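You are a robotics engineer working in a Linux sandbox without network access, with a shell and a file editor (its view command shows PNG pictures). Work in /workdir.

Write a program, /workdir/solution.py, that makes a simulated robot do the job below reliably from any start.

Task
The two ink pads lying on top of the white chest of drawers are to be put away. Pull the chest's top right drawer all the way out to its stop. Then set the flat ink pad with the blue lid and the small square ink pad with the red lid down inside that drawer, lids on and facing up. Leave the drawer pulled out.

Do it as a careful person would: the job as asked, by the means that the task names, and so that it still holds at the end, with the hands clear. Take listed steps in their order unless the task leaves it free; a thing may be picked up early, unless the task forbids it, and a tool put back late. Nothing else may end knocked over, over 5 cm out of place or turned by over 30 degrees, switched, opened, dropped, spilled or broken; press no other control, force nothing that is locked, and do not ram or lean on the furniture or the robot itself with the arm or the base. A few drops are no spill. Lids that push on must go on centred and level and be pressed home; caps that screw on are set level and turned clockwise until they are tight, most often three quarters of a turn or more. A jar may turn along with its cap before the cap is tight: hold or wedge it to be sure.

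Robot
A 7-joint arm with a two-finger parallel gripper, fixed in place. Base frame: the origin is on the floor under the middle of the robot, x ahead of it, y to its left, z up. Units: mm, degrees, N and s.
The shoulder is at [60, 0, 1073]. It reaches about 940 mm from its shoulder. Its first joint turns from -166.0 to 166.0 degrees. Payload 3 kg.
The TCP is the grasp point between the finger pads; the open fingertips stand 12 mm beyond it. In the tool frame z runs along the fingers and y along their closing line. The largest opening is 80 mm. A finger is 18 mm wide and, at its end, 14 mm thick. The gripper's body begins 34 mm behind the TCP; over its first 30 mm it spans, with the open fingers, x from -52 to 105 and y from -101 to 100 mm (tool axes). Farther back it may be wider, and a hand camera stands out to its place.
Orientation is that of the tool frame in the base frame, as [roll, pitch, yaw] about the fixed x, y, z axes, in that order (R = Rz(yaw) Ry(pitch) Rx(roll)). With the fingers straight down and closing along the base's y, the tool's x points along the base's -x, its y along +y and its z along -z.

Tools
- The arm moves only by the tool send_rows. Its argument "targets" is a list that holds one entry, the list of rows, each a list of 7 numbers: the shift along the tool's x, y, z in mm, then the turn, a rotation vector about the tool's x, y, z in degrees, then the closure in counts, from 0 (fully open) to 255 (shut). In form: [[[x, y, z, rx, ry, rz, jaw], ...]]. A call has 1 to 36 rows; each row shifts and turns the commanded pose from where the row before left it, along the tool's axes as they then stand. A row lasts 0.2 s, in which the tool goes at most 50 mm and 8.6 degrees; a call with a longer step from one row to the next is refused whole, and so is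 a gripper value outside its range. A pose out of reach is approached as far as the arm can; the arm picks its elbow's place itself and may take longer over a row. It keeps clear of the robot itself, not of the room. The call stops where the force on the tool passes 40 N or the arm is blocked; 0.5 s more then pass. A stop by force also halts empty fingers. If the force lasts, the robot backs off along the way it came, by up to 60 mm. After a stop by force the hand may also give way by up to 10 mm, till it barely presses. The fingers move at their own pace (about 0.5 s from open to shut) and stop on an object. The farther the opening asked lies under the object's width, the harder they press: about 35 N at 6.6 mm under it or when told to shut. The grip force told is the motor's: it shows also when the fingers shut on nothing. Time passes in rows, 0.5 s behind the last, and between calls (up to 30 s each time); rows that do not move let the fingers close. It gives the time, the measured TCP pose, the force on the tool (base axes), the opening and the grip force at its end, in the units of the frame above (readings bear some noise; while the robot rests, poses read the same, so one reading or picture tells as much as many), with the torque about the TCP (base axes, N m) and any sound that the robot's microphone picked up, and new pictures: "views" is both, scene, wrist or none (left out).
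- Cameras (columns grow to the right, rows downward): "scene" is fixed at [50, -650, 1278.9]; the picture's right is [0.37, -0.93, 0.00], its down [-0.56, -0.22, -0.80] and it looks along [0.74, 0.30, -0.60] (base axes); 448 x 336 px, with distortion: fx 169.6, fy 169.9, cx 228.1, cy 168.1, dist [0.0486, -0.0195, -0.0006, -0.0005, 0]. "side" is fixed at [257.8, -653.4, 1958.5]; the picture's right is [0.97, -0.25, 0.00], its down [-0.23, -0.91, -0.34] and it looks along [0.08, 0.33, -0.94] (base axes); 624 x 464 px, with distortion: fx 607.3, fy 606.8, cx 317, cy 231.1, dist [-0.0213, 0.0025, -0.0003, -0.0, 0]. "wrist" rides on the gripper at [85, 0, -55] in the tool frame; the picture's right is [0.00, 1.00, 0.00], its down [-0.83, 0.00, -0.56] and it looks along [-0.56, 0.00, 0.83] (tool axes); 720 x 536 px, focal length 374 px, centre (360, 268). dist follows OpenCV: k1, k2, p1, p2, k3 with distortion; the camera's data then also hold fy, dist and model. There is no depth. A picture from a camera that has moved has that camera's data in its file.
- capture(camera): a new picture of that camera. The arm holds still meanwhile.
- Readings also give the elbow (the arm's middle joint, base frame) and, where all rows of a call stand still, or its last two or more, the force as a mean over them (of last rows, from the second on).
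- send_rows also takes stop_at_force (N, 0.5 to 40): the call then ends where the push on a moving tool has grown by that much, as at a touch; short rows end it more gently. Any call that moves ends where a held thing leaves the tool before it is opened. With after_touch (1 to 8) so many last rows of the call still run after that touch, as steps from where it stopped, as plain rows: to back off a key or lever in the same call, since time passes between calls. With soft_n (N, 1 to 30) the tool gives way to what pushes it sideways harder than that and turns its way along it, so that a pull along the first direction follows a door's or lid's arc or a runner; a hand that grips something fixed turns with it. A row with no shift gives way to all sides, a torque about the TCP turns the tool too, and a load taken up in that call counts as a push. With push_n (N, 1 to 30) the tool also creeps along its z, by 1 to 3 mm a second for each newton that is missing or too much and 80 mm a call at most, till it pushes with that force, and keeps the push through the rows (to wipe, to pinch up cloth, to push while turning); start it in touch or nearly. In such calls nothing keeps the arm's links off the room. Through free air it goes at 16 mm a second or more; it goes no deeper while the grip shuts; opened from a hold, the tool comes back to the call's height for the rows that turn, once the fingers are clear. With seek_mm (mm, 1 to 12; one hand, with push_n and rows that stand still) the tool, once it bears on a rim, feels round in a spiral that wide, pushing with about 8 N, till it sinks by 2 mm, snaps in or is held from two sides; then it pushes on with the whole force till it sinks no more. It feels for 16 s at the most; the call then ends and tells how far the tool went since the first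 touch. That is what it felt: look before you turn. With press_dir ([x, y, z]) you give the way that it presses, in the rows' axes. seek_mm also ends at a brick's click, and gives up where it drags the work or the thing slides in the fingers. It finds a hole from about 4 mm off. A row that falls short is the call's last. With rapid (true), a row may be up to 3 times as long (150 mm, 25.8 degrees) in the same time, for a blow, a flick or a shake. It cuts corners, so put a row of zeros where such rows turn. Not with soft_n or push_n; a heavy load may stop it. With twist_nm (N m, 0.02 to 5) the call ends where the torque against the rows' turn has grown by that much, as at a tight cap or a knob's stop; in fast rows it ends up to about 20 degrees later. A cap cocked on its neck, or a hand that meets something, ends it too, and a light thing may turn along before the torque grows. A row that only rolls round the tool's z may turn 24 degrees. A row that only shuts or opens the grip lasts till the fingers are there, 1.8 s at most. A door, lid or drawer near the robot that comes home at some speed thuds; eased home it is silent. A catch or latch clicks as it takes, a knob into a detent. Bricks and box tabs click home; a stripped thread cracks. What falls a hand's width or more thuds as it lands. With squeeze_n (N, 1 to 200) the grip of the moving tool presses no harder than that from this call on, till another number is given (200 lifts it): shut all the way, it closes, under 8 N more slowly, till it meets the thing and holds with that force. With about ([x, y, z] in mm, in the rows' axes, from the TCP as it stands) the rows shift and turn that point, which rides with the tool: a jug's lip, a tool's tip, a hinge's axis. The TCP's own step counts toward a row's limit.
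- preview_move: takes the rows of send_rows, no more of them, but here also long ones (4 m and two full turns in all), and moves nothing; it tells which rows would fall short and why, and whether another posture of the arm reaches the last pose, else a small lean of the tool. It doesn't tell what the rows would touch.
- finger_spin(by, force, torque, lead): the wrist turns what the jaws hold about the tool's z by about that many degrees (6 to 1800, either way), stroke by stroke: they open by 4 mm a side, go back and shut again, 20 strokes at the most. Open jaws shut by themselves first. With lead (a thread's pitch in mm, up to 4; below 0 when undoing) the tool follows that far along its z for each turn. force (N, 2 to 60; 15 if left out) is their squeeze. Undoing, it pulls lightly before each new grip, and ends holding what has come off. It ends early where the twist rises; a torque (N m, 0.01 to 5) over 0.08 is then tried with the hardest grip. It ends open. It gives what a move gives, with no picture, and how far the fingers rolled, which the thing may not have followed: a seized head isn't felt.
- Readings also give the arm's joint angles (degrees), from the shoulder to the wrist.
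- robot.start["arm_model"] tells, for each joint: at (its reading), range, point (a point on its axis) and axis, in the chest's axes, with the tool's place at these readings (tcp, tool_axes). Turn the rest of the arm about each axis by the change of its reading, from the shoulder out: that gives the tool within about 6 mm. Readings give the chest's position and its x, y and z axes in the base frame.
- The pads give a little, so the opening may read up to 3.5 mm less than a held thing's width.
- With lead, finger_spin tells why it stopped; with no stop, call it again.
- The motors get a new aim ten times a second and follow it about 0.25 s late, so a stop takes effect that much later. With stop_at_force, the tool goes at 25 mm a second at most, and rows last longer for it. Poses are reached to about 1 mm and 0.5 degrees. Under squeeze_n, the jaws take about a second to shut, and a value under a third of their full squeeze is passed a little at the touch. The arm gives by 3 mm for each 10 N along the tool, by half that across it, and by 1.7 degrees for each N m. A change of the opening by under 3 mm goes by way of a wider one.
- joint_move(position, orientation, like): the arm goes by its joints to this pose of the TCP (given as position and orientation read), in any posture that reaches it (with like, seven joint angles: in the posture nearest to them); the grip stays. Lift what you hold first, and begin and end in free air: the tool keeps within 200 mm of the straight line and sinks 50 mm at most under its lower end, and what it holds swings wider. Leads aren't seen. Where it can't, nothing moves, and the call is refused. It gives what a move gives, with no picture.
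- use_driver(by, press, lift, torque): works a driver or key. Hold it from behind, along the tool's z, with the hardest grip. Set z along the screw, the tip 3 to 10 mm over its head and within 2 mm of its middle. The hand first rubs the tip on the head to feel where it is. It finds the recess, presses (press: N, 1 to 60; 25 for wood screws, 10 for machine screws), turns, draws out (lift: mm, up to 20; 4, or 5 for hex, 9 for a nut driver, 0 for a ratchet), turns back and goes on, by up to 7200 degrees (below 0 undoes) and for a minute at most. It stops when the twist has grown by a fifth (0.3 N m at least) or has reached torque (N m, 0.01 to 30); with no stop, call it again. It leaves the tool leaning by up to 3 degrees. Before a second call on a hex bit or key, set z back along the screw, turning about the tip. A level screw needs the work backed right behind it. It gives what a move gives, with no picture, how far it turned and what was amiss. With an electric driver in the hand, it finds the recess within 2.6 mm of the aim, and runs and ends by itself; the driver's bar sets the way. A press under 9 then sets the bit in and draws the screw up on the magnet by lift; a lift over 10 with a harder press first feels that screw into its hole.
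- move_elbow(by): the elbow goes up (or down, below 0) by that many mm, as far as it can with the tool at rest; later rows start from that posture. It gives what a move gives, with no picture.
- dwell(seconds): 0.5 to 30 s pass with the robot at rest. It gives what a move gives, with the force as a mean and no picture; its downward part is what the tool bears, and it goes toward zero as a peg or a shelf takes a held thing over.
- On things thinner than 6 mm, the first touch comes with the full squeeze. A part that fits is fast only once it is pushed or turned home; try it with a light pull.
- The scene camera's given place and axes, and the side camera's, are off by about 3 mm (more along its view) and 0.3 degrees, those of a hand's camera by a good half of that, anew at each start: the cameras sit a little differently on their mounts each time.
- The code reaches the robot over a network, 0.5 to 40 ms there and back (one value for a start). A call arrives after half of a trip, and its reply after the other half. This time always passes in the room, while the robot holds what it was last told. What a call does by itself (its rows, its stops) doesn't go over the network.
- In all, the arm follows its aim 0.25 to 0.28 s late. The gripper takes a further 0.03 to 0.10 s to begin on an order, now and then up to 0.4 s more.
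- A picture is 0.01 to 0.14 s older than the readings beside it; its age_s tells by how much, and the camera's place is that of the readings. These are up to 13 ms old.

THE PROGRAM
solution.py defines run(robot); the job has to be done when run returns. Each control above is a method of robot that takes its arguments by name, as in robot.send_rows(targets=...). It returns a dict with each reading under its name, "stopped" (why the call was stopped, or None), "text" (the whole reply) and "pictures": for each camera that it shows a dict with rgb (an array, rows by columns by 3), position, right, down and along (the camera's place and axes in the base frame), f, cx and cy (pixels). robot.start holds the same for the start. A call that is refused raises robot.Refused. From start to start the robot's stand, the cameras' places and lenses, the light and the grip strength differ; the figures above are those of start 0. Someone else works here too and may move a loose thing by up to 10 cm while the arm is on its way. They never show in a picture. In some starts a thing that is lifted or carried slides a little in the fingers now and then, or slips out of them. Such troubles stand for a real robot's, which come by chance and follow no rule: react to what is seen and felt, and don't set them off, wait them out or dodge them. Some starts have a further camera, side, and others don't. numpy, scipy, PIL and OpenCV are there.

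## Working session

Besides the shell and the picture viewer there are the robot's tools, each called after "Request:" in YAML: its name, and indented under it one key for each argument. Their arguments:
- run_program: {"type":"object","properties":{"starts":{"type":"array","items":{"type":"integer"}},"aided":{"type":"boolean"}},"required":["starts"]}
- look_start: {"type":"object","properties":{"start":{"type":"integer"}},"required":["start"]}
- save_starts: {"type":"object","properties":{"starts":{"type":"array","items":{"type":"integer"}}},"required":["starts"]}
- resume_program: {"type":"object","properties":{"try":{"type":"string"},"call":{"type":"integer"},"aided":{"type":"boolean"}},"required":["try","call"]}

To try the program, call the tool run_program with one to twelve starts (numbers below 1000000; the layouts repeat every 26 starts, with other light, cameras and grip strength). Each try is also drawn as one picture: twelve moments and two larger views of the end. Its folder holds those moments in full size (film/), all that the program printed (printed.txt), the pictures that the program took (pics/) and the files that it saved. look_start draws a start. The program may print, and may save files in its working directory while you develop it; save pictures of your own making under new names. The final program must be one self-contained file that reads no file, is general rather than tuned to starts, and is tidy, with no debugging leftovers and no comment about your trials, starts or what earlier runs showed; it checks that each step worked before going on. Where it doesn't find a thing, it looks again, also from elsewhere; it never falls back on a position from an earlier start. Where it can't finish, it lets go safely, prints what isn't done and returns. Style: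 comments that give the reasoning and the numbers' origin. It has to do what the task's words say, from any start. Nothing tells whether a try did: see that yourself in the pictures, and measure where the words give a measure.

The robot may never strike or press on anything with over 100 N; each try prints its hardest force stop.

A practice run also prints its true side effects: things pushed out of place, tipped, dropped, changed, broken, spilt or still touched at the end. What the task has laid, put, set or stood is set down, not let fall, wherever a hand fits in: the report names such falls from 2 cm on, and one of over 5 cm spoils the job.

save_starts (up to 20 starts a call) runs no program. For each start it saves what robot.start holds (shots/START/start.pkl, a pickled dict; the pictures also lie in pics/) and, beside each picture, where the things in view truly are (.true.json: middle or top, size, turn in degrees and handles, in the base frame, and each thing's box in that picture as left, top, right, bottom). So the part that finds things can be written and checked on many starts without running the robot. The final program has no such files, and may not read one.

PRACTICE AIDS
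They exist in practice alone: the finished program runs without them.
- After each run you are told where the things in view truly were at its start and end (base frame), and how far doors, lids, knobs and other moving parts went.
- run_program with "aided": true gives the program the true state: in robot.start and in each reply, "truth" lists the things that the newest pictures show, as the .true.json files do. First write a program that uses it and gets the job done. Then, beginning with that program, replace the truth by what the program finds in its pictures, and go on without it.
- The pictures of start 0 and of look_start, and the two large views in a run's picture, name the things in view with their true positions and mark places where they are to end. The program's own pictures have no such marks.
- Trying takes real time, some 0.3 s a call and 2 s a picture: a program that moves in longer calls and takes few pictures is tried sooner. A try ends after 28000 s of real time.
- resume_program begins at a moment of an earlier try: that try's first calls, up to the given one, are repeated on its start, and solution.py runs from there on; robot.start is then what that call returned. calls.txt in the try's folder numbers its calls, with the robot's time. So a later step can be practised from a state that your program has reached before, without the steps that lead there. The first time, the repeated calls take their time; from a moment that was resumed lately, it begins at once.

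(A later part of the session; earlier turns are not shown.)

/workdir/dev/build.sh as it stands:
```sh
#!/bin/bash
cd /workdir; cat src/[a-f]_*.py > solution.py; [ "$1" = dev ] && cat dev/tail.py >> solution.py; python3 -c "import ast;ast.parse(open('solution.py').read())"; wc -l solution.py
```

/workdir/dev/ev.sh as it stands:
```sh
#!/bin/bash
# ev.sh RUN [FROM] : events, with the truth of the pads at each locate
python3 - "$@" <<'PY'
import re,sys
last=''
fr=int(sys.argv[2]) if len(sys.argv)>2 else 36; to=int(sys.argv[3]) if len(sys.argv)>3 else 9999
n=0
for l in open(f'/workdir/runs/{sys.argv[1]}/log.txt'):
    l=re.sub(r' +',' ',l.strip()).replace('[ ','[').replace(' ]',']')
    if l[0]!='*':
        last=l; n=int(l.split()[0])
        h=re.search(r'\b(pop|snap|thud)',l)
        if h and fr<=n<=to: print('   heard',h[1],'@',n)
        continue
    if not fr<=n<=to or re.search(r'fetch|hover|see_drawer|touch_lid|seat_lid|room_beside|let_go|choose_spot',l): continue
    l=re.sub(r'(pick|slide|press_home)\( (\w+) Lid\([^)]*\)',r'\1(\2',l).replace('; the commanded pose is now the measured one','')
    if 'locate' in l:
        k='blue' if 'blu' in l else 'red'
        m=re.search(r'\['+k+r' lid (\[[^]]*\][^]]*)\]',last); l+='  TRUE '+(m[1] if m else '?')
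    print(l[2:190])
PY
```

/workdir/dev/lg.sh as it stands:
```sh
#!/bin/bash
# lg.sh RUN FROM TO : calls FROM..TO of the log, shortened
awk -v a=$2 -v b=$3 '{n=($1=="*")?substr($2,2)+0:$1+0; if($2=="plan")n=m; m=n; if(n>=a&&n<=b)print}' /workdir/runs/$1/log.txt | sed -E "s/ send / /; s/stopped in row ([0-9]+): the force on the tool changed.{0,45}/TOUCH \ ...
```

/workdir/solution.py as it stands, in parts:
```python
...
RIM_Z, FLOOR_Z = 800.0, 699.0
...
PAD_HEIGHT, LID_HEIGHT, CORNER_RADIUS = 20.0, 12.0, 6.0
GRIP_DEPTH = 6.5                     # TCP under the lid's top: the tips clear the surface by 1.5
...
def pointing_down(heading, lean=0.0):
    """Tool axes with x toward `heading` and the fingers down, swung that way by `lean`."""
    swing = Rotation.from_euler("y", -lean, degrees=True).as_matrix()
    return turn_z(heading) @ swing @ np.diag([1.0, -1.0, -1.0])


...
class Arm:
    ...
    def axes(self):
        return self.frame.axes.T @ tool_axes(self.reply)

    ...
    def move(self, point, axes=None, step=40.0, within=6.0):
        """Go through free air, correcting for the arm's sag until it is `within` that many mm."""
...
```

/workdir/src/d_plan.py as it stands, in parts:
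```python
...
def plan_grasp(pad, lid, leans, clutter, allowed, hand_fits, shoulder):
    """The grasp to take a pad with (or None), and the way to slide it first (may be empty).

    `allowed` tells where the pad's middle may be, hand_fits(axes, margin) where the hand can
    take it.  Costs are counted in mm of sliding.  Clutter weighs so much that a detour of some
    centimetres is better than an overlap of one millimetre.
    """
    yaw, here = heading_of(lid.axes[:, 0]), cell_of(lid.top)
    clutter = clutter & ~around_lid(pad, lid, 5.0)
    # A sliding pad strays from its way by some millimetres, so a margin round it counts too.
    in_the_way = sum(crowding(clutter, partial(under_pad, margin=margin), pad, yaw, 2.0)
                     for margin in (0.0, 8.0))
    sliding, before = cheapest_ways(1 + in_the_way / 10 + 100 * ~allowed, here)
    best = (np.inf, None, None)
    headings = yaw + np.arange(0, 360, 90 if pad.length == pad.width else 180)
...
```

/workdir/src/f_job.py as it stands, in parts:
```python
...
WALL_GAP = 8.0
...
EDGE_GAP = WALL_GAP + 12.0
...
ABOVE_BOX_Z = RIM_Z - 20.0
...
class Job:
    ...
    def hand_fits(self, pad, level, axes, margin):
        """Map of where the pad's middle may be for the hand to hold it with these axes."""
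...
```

```bash
cd /workdir && dev/ev.sh 056_start2 50 200; echo; dev/ev.sh 056_start0 50 80; echo; dev/ev.sh 056_start16 120
```

```text
@51 slippage( blu (90.2 0.0)) -> [0.4 0.6]
@53 carry( blu (90.2 0.0) [236. -24.]) !! a move was stopped: stopped in row 12: the held thing left the tool
@58 locate( blu) -> (Lid([-36. -225.7 880.],138.1,tilt 0.0) )  TRUE [-35.1 -224.1 880.] y136 t9
plan -> ((318.1 0.0) ())
@70 pick(blu (318.1 0.0)) -> None
@72 slippage( blu (318.1 0.0)) -> [-0.2 0.8]
   heard thud @ 76
@76 carry( blu (318.1 0.0) [236. -24.]) !! a move was stopped: forced drop
@81 locate( blu) -> (Lid([198.8 1.9 731.6],176.4,tilt 21.3) )  TRUE [197.1 -1.2 726.] y-4 t20
plan -> ((176.4 0.0) ([198. -10.]))
@86 press_home(blu [-0.8 -11.9]) -> True
@91 locate( blu) -> (Lid([199.4 -9.4 734.4],174.5,tilt 18.3) )  TRUE [196.1 -11.2 726.] y-6 t15
plan -> ((174.5 0.0) ())
   heard pop @ 102
@102 pick(blu (174.5 0.0)) !! the lid of the blue ink pad came loose in the grip
@108 locate( blu) -> (Lid([199.5 -8.8 734.1],174.5,tilt 18.1) )  TRUE [197.1 -10.2 725.] y-6 t15
plan -> ((174.5 0.0) ())
   heard pop @ 113
@113 press_home(blu (0.0 0.0)) -> True
@119 locate( blu) -> (Lid([199.7 -8.7 734.1],175.0,tilt 17.0) )  TRUE [197.1 -10.2 725.] y-5 t13
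plan -> ((175.0 0.0) ())
@130 pick(blu (175.0 0.0)) -> None
@132 slippage( blu (175.0 0.0)) -> [0. 0.5]
@135 carry( blu (175.0 0.0) [236. -24.]) !! a pose was out of reach
@141 locate( blu) -> (Lid([217.8 -16. 719.],177.9,tilt 0.0) )  TRUE [217.1 -17.1 713.] y-3 t0
plan -> ((177.9 0.0) ())
@152 pick(blu (177.9 0.0)) -> None
@154 slippage( blu (177.9 0.0)) -> [-1.4 0.8]
@156 slippage( blu (177.9 0.0)) -> [-0.9 0.8]
@158 carry( blu (177.9 0.0) [236. -24.]) -> None
@162 locate( blu) -> (Lid([235.6 -18.3 719.],0.3,tilt 0.0) )  TRUE [234.1 -19.1 713.] y0 t0
@168 press_home(blu (0.0 -58.0)) -> True
@173 locate( blu) -> (Lid([235.1 -68. 719.],0.4,tilt 0.0) )  TRUE [234.3 -69.1 713.] y0 t0
@173 put_away( blu) -> True
@176 locate( red) -> (Lid([-54.3 -102.6 880.],0.4,tilt 0.0) )  TRUE [-54.5 -103.2 874.] y90 t0
plan -> ((180.4 0.0) ())
@185 pick(red (180.4 0.0)) -> None
@187 slippage( red (180.4 0.0)) -> [0. 0.]
@189 carry( red (180.4 0.0) [214. 24.]) !! a move was stopped: forced drop
@193 locate( red) -> (Lid([-45.5 -92.2 880.],-179.9,tilt 0.0) )  TRUE [-45.6 -93.1 874.] y90 t0
plan -> ((-179.9 0.0) ())

@51 slippage( blu (90.2 0.0)) -> [0.1 -0.1]
   heard thud @ 53
@53 carry( blu (90.2 0.0) [236. -24.]) !! a move was stopped: forced drop
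@62 locate( blu) -> (Lid([40.3 -31.4 739.1],155.9,tilt 0.0) )  TRUE [41. -31.4 733.] y156 t0
plan -> (None ())
@62 leave( blu Lid([40.3 -31.4 739.1],155.9,tilt 0.0)) !! the hand cannot get at the blue ink pad
@62 put_away( blu) -> False
@65 locate( red) -> (Lid([-60. -105.7 880.],0.9,tilt 0.0) )  TRUE [-60.2 -105.5 874.] y91 t0
plan -> ((180.9 0.0) ())
@74 pick(red (180.9 0.0)) -> None
@76 slippage( red (180.9 0.0)) -> [0. 0.]
   heard thud @ 79
@79 carry( red (180.9 0.0) [234. 24.]) !! a move was stopped: forced drop

@127 survey() -> None F([375.9 -564.],135.16)
@129 locate( red) -> (Lid([-46. -79.1 880.],0.1,tilt 0.0) )  TRUE [-45.5 -79.2 874.] y90 t0
plan -> ((180.1 0.0) ())
@138 pick(red (180.1 0.0)) -> None
@140 slippage( red (180.1 0.0)) -> [0. 0.]
   heard thud @ 144
@144 carry( red (180.1 0.0) [214. 24.]) !! a move was stopped: forced drop
@149 locate( red) -> (Lid([110.8 33.4 742.2],23.5,tilt 0.0) )  TRUE [111.8 33.5 733.] y113 t0
plan -> ((23.5 0.0) ([110. 16.]))
   heard pop @ 153
@156 press_home(red [-0.8 -17.4]) -> True
   heard snap @ 157
@161 locate( red) -> (Lid([111.3 16.2 740.8],23.5,tilt 0.0) )  TRUE [111.7 16.6 733.] y113 t0
plan -> ((23.5 0.0) ())
@173 pick(red (23.5 0.0)) -> None
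@175 slippage( red (23.5 0.0)) -> [0. 0.]
@179 slippage( red (23.5 0.0)) -> [0. 0.]
@181 carry( red (23.5 0.0) [216. 24.]) -> None
@186 locate( red) -> (Lid([217.9 24.5 719.],-0.0,tilt 0.0) )  TRUE [217.1 24. 713.] y-90 t0
@191 press_home(red (0.0 0.0)) -> True
@197 locate( red) -> (Lid([216. 24.5 719.],90.2,tilt 0.0) )  TRUE [215.7 24.1 713.] y-90 t0
@197 put_away( red) -> True
@200 check() -> ()
```

```bash
cd /workdir && dev/lg.sh 056_start2 126 141; ls runs | tail -3; wc -l solution.py; grep -n "ABOVE_BOX_Z" src/f_job.py
```

```text
126 1 t241.1 p[192.1 -9.8 782.2] F[0.3, -0.9, 0.4] op 80.0 q[ 144 -22 -156 158 8 -14 -198] e[ 431 5 1338]
127 1 t242.0 p[204.5 -7.7 777.4] F[0.2, 0.8, 0.0] op 80.0 q[ 145 -22 -157 160 8 -15 -199] e[ 432 4 1335]
128 29 {'stop_at_force': 3.0} t248.4 p[188.8 -9.2 721.4] F[-0.7, -0.1, 0.2] op 80.0 q[ 151 -36 -162 152 10 -21 -201] e[ 376 18 1284]
129 1 t249.1 p[190.4 -8.4 727.6] F[0.3, -0.2, 0.2] op 80.0 q[ 150 -34 -162 153 10 -21 -201] e[ 386 17 1292]
130 1 t250.6 p[190.4 -8.3 727.7] F[-0.1, 0.1, 0.3] op 67.7 q[ 150 -34 -162 153 10 -21 -201] e[ 386 17 1292]
* @130 pick( blu Lid([199.7 -8.7 734.1],175.0,tilt 17.0) (175.0 0.0)) -> None
131 2 t251.6 p[190.5 -7.3 767.9] F[0.6, 0.6, -0.6] op 67.7 q[ 148 -25 -160 156 9 -15 -200] e[ 416 5 1326]
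132 1 look t252.3 p[190.4 -7.2 767.6] F[0.1, 0.3, -1.0] op 67.7 q[ 148 -25 -160 156 9 -15 -200] e[ 416 2 1327]
* @132 slippage( blu (175.0 0.0)) -> [0. 0.5]
133 3 t253.4 p[205.2 -14.4 772.7] F[1.1, 0.2, -1.9] op 67.7 q[ 156 -20 -165 157 16 -6 -203] e[ 431 -27 1344]
134 2 t254.1 p[206.4 -15.4 772.7] F[-0.3, -0.2, -1.1] op 67.5 q[ 156 -20 -165 157 16 -6 -203] e[ 431 -27 1344]
135 2 t254.9 p[207.7 -16. 773.5] F[-0.4, -0.3, -0.9] op 67.5 q[ 156 -20 -165 158 16 -6 -203] e[ 429 -27 1343]
* @135 carry( blu (175.0 0.0) [236. -24.]) !! a pose was out of reach
* @135 fetch( blu Lid([199.7 -8.7 734.1],175.0,tilt 17.0) -1) !! a pose was out of reach
136 23 {'stop_at_force': 3.0} t259.5 p[209.1 -16.8 721.6] F[-0.1, -0.8, -0.7] op 67.5 q[ 157 -32 -165 153 17 -14 -206] e[ 383 -10 1299] TOUCH 20 blue [215.1 -17.1 714. ] y-3 t7]
137 1 t260.4 p[209.2 -17.9 721.6] F[-0.1, 0.2, -1.0] op 80.1 q[ 157 -32 -165 154 18 -14 -206] e[ 381 -8 1300]
* @137 let_go() -> None
138 9 t262.8 p[209.4 -16.2 930.8] F[-0.7, 0.3, 0.2] op 80.1 q[ 137 16 -143 160 29 27 -209] e[ 592 -135 1395]
139 1 t263.6 p[209. -16.1 930.6] F[0.1, 1.3, 0.4] op 80.1 q[ 137 16 -143 160 29 27 -209] e[ 591 -131 1395]
140 2 t264.5 p[186.6 -0.3 930.6] F[0.1, 0.1, -0.7] op 80.1 q[ 127 9 -137 150 10 37 -198] e[ 556 -105 1394]
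141 1 look t265.3 p[186.7 -0.4 930.5] F[0.1, 0.0, 1.1] op 80.1 q[ 128 9 -138 150 11 37 -198] e[ 556 -105 1394]
* @141 locate( blu) -> (Lid([217.8 -16. 719. ],177.9,tilt 0.0) )
* plan -> ((177.9 0.0) ())
056_start2
056_start7
056_start9
1330 solution.py
10:ABOVE_BOX_Z = RIM_Z - 20.0
300:        self.arm.move([*point[:2], max(point[2], ABOVE_BOX_Z)], axes, within=3.0)
312:        arm.move([*goal[:2], max(goal[2] + 12, ABOVE_BOX_Z)], step=20.0, within=1.5)
357:        arm.move(goal - max(26, ABOVE_BOX_Z - goal[2]) * along, axes, step=20.0, within=1.0)
413:        arm.move([*tcp, ABOVE_BOX_Z], pointing_down(180), step=30.0, within=1.5)
```

```bash
cd /workdir && python3 - <<'E'
def sub(f,a,b):
    s=open(f).read(); assert s.count(a)==1,(f,a,s.count(a)); open(f,'w').write(s.replace(a,b))
sub('src/f_job.py','''        arm.move([*tcp, ABOVE_BOX_Z], pointing_down(180), step=30.0, within=1.5)
''','''        arm.move([*tcp, ABOVE_BOX_Z], pointing_down(180), step=30.0)
        # The last look is taken with the pad 10 higher than the things beside its place.
        arm.move([*tcp, FLOOR_Z + 2 * PAD_HEIGHT - GRIP_DEPTH + 10], pointing_down(180), within=1.5)
''')
E
dev/build.sh; awk 'length>100' solution.py; python3 -m pyflakes solution.py 2>&1 | head; diff -r dev/src_051 src
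```

```text
1251 solution.py
python3.13: No module named pyflakes
diff -r dev/src_051/a_head.py src/a_head.py
15a16
> import re
17a19
> from itertools import product
54c56
< WRIST_RANGE = (-100.0, 205.0)        # the last joint's range, with some left for the elbow's swing
---
> WRIST_RANGE = (-100.0, 210.0)        # what the last joint gives, with the elbow upright
80c82
<     return float(np.degrees(np.arctan2(vector[1], vector[0])))
---
>     return np.degrees(np.arctan2(vector[..., 1], vector[..., 0]))
diff -r dev/src_051/c_see.py src/c_see.py
92,93c92,93
<     # The lid's shaded sides have about half the chroma of its upper face and belong to it.
<     nearby = cv2.dilate(cv2.blur(chroma * strong, (3, 3)), np.ones((31, 31)))
---
>     # The lid's shaded sides and a corner in glare have about half the chroma of the rest.
>     nearby = cv2.dilate(cv2.blur(chroma * strong, (3, 3)), np.ones((81, 81)))
164,165c164
<     # The right lid fits to within 1 mm, other things of its colour to several.
<     return sorted((lid for lid in fits if lid.misfit < 1.3), key=MISFIT)
---
>     return sorted(fits, key=MISFIT)
diff -r dev/src_051/d_plan.py src/d_plan.py
78,80c78,79
< def square_to(lid, heading):
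<     """The tool axes that are square to the lid and have about this heading."""
<     return lid.axes @ pointing_down(90 * round((heading - heading_of(lid.axes[:, 0])) / 90))
---
> # The hand's heading round a pad, and its lean from standing square on the lid.
> Grasp = namedtuple("Grasp", "heading lean")
83,84c82,89
< def plan_grasp(pad, lid, clutter, allowed, hand_fits, shoulder):
<     """The heading to take a pad with (or None), and the way to slide it first (may be empty).
---
> def grasp_axes(lid, grasp):
>     """The tool axes for a grasp, with the fingers parallel to the pad's sides."""
>     quarter_turns = round((grasp.heading - heading_of(lid.axes[:, 0])) / 90)
>     return lid.axes @ pointing_down(90 * quarter_turns, grasp.lean)
> 
> 
> def plan_grasp(pad, lid, leans, clutter, allowed, hand_fits, shoulder):
>     """The grasp to take a pad with (or None), and the way to slide it first (may be empty).
97,100c102,106
<     for heading in yaw + np.arange(0, 360, 90 if pad.length == pad.width else 180):
<         turn = wrist_turn(lid.top, heading, shoulder)
<         if not WRIST_RANGE[0] < turn < WRIST_RANGE[1]:
<             continue
---
>     headings = yaw + np.arange(0, 360, 90 if pad.length == pad.width else 180)
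>     for heading, lean in product(headings, leans):
>         grasp = Grasp(heading, lean)
>         turn = wrist_turn(MAP, heading, shoulder[:2])
>         spare = np.minimum(turn - WRIST_RANGE[0], WRIST_RANGE[1] - turn)
104c110,111
<         just, well = (hand_fits(square_to(lid, heading), margin) for margin in (0.0, 6.0))
---
>         just, well = (hand_fits(grasp_axes(lid, grasp), mm) & (spare > degrees)
>                       for mm, degrees in ((0.0, 0.0), (6.0, 3.0)))
108,112c115,119
<         cost += abs(turn - 180) / 20 + 100 * abs(lid.axes[:, 2] @ turn_z(heading)[:, 1])
<         if cost.min() < best[0]:
<             best = (cost.min(), heading, cost.argmin())
<     _, heading, cell = best
<     if heading is None:
---
>         cost += abs(turn[here] - 180) / 20 + 100 * abs(lid.axes[:, 2] @ turn_z(heading)[:, 1])
>         if cost.min() + abs(lean) < best[0]:
>             best = (cost.min() + abs(lean), grasp, cost.argmin())
>     _, grasp, cell = best
>     if grasp is None:
118c125
<         return heading, []
---
>         return grasp, []
120c127
<     return heading, list(corners[1:, 0])
---
>     return grasp, list(corners[1:, 0])
diff -r dev/src_051/e_arm.py src/e_arm.py
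14c14
<         self.lid_loose = False   # a lid pops as it comes loose and snaps as it goes home
---
>         self.lid_sound = None    # a lid pops as it comes loose and snaps as it goes home
35a36,39
>     @property
>     def lid_loose(self):
>         return self.lid_sound == "pop"
> 
39,41c43,44
<         heard = str(self.reply.get("heard"))
<         if "pop" in heard or "snap" in heard:
<             self.lid_loose = heard.rfind("pop") > heard.rfind("snap")
---
>         for sound in re.findall("pop|snap", str(self.reply.get("heard"))):
>             self.lid_sound = sound
diff -r dev/src_051/f_job.py src/f_job.py
6a7,8
> # At this lean the camera is about as low as the TCP.
> DIP = -22.0
188,189d189
<         outline = HAND_OUTLINE @ axes[:2].T
<         low, high = tcp + outline.min(axis=0), tcp + outline.max(axis=0)
196,206c196,212
<             return reached & (low[..., 1] > TOP_LEFT + margin)   # a wall stands beyond that edge
<         side = BOX_HALF_WIDTH - WALL_GAP - margin
<         front = self.travel + FRONT_WALL - WALL_GAP - margin
<         return ((low[..., 0] > EDGE_GAP + margin) & (high[..., 0] < front)
<                 & (low[..., 1] > -side) & (high[..., 1] < side))
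< 
<     def within_box(self, point):
<         """The place nearest to `point` where the hand fits in the drawer with heading 180."""
<         side = BOX_HALF_WIDTH - WALL_GAP - HAND_HALF_SPAN - 4
<         front = self.travel + FRONT_WALL - WALL_GAP - HAND_BACK
<         return np.clip(point, [EDGE_GAP + HAND_CAMERA, -side, FLOOR_Z], [front, side, np.inf])
---
>             # A wall stands beyond the top's left edge.
>             return reached & (tcp[..., 1] + (HAND_OUTLINE @ axes[1]).min() > TOP_LEFT + margin)
>         low, high = self.room_in_box(axes)
>         return np.all((tcp > low + margin) & (tcp < high - margin), axis=-1)
> 
>     def room_in_box(self, axes):
>         """The least and the greatest (u, v) of the TCP in the drawer, with these tool axes."""
>         outline = HAND_OUTLINE @ axes[:2].T
>         # With the fingers swung toward the chest, the wrist is well away from the top's edge.
>         back = WALL_GAP if axes[0, 2] < -0.25 else EDGE_GAP
>         front, side = self.travel + FRONT_WALL - WALL_GAP, BOX_HALF_WIDTH - WALL_GAP
>         return [back, -side] - outline.min(axis=0), [front, side] - outline.max(axis=0)
> 
>     def within_box(self, point, heading=180):
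>         """The place nearest to `point` where the upright hand fits well in the drawer."""
>         low, high = self.room_in_box(pointing_down(heading))
>         return np.array([*np.clip(point[:2], low + [0, 4], high - [0, 4]), point[2]])
240,241c246,250
<     def spot_lid(self, view, pad, level):
<         """The pad's lid if this view shows it on the top or in the drawer, as `level` says."""
---
>     def spot_lid(self, view, pad, level, misfit=1.3):
>         """The pad's lid if this view shows it on the top or in the drawer, as `level` says.
> 
>         The right lid fits to within 1 mm, other things of its colour to several.
>         """
243c252
<             if self.surface(level, 0.0)[cell_of(lid.top)]:
---
>             if lid.misfit < misfit and self.surface(level, 0.0)[cell_of(lid.top)]:
252,254c261
<         if level_under(point) == FLOOR_Z:
<             arm.move(self.within_box([point[0] - 20, 0, CLEAR_Z]), pointing_down(180))
<         else:
---
>         if level_under(point) == TOP_Z:
259a267,270
>         elif point[0] < HAND_CAMERA:         # from behind, the top would be in the camera's way
>             arm.move([point[0] + 20, 0, CLEAR_Z], pointing_down(0))
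>         else:
>             arm.move(self.within_box([point[0] - 20, 0, CLEAR_Z]), pointing_down(180))
290c301,302
<         now = self.spot_lid(self.arm.look(), pad, level_under(lid.top))
---
>         # This slanting view may catch glare, and nothing else can pass for the lid in its place.
>         now = self.spot_lid(self.arm.look(), pad, level_under(lid.top), misfit=2.5)
308c320,321
<         arm.lid_loose |= pad in self.unlatched
---
>         if pad in self.unlatched and arm.lid_sound is None:
>             arm.lid_sound = "pop"
317c330
<         arm.lid_loose = False
---
>         arm.lid_sound = None
336,340c349,353
<     def pick(self, pad, lid, heading):
<         """Close the fingers on the pad, square to its lid and with about this heading."""
<         arm = self.arm
<         lid = self.hover(pad, lid, pad.offset * turn_z(heading)[:, 0], pointing_down(heading))
<         axes = square_to(lid, heading)
---
>     def pick(self, pad, lid, grasp):
>         """Close the fingers on the pad."""
>         arm, axes = self.arm, grasp_axes(lid, grasp)
>         lid = self.hover(pad, lid, pad.offset * axes[:, 0], axes)
>         axes = grasp_axes(lid, grasp)
353c366
<             self.bumps.append(under_fingers(MAP - lid.top[:2], pad, heading))
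---
>             self.bumps.append(under_fingers(MAP - lid.top[:2], pad, grasp.heading))
363c376
<     def slippage(self, pad):
---
>     def slippage(self, pad, grasp):
367c380,383
<         gripped = Lid(arm.point - arm.axes @ [pad.offset, 0, GRIP_DEPTH], arm.axes * [1, -1, -1])
---
>         if not arm.holding:
>             raise Failure(f"the {pad.name} slipped from the fingers")
>         gripped = Lid(arm.point - arm.axes @ [pad.offset, 0, GRIP_DEPTH],
>                       arm.axes @ pointing_down(0, grasp.lean).T)
375c391
<     def carry(self, pad, spot):
---
>     def carry(self, pad, grasp, spot):
382c398
<         if self.slippage(pad)[1] > GRIP_DEPTH + FINGER_TIP - LID_HEIGHT or arm.lid_loose:
---
>         if self.slippage(pad, grasp)[1] > GRIP_DEPTH + FINGER_TIP - LID_HEIGHT or arm.lid_loose:
397,398c413,416
<         arm.move([*tcp, ABOVE_BOX_Z], pointing_down(180), step=30.0, within=1.5)
<         tcp[0] += self.slippage(pad)[0]
---
>         arm.move([*tcp, ABOVE_BOX_Z], pointing_down(180), step=30.0)
>         # The last look is taken with the pad 10 higher than the things beside its place.
>         arm.move([*tcp, FLOOR_Z + 2 * PAD_HEIGHT - GRIP_DEPTH + 10], pointing_down(180), within=1.5)
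>         tcp[0] += self.slippage(pad, grasp)[0]
420,422c438,445
<         # One finger of the open hand gets farther to the side than the hand's middle can.
<         finger = (MAX_OPENING + FINGER_THICKNESS) / 2
<         goal = self.within_box(lid.top + [0, -np.sign(shift[1]) * finger, FINGER_TIP])
---
>         # Near the chest there is no room for the camera behind the hand.
>         heading = 180 if lid.top[0] > EDGE_GAP + HAND_CAMERA else 0
>         within_box = partial(self.within_box, heading=heading)
>         # One finger of the open hand gets farther to the side than the hand's middle can.  The
>         # hand opens only as far as that needs, or the other finger may drag something along.
>         finger, end = (MAX_OPENING + FINGER_THICKNESS) / 2, lid.top + [*shift, 0]
>         beyond = np.clip((end - within_box(end))[1], -finger, finger)
>         goal = within_box(lid.top + [0, -beyond, FINGER_TIP])
426c449
<         arm.move([*goal[:2], CLEAR_Z], pointing_down(180))
---
>         arm.move([*goal[:2], CLEAR_Z], pointing_down(heading))
429c452,453
<         self.seat_lid(pad)
---
>         if lies_flat(lid) or arm.lid_loose:  # under a propped pad, pressing pops other lids
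>             self.seat_lid(pad)
431c455
<             arm.press(PRESS_TO_SLIDE, (self.within_box(goal + [*shift, 0]) - goal)[:2])
---
>             arm.press(PRESS_TO_SLIDE, (within_box(goal + [*shift, 0]) - goal)[:2])
442,444c466,475
<         heading, way = plan_grasp(pad, lid, clutter, self.surface(level, 24.0),
<                                   partial(self.hand_fits, pad, level), arm.shoulder)
<         if heading is None:
---
>         allowed, leans = self.surface(level, 24.0), [0.0]
>         if level == FLOOR_Z and not lies_flat(lid):
>             # It drags the things under it along, and those have to stay within 5 cm.
>             allowed &= np.linalg.norm(MAP - lid.top[:2], axis=-1) < 30
>             # It lies high enough for the camera to dip, which brings the fingers near the chest.
>             if lid.top[0] < HAND_CAMERA:
>                 leans.append(DIP)
>         grasp, way = plan_grasp(pad, lid, leans, clutter, allowed,
>                                 partial(self.hand_fits, pad, level), arm.shoulder)
>         if grasp is None:
448c479
<             self.pick(pad, lid, heading)
---
>             self.pick(pad, lid, grasp)
450c481
<                 self.carry(pad, spot)
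---
>                 self.carry(pad, grasp, spot)
472c503
<         self.bumps, presses = [], 0
---
>         self.bumps, self.arm.lid_sound, presses = [], None, 0
```

```bash
cd /workdir && python3 - <<'E'
def sub(f,a,b):
    s=open(f).read(); assert s.count(a)==1,(f,a,s.count(a)); open(f,'w').write(s.replace(a,b))
sub('src/f_job.py','''        # With the fingers swung toward the chest, the wrist is well away from the top's edge.
        back = WALL_GAP if axes[0, 2] < -0.25 else EDGE_GAP
''','''        # With the fingers swung 15 degrees toward the chest, the wrist is 25 farther from the top.
        back = WALL_GAP if axes[0, 2] < -np.sin(np.radians(15)) else EDGE_GAP
''')
sub('src/f_job.py','''        """The place nearest to `point` where the upright hand fits well in the drawer."""
''','''        """The place nearest to `point` where the upright hand fits, with 4 to spare aside."""
''')
sub('src/d_plan.py','''    `allowed` tells where the pad's middle may be, hand_fits(axes, margin) where the hand can
    take it.  Costs are counted in mm of sliding.  Clutter weighs so much that a detour of some
    centimetres is better than an overlap of one millimetre.
''','''    `allowed` tells where the pad's middle may be, hand_fits(axes, margin) where the hand can
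    take it.  Costs are counted in mm of sliding, and a degree of lean counts as one.  Clutter
    weighs so much that a detour of some centimetres is better than an overlap of one millimetre.
''')
E
dev/build.sh; awk 'length>100' solution.py; grep -n -i "forced\|_Spy\|log.txt\|truth" solution.py; cp solution.py dev/final_057.py; cp -r src dev/src_057
```

```text
1251 solution.py
```

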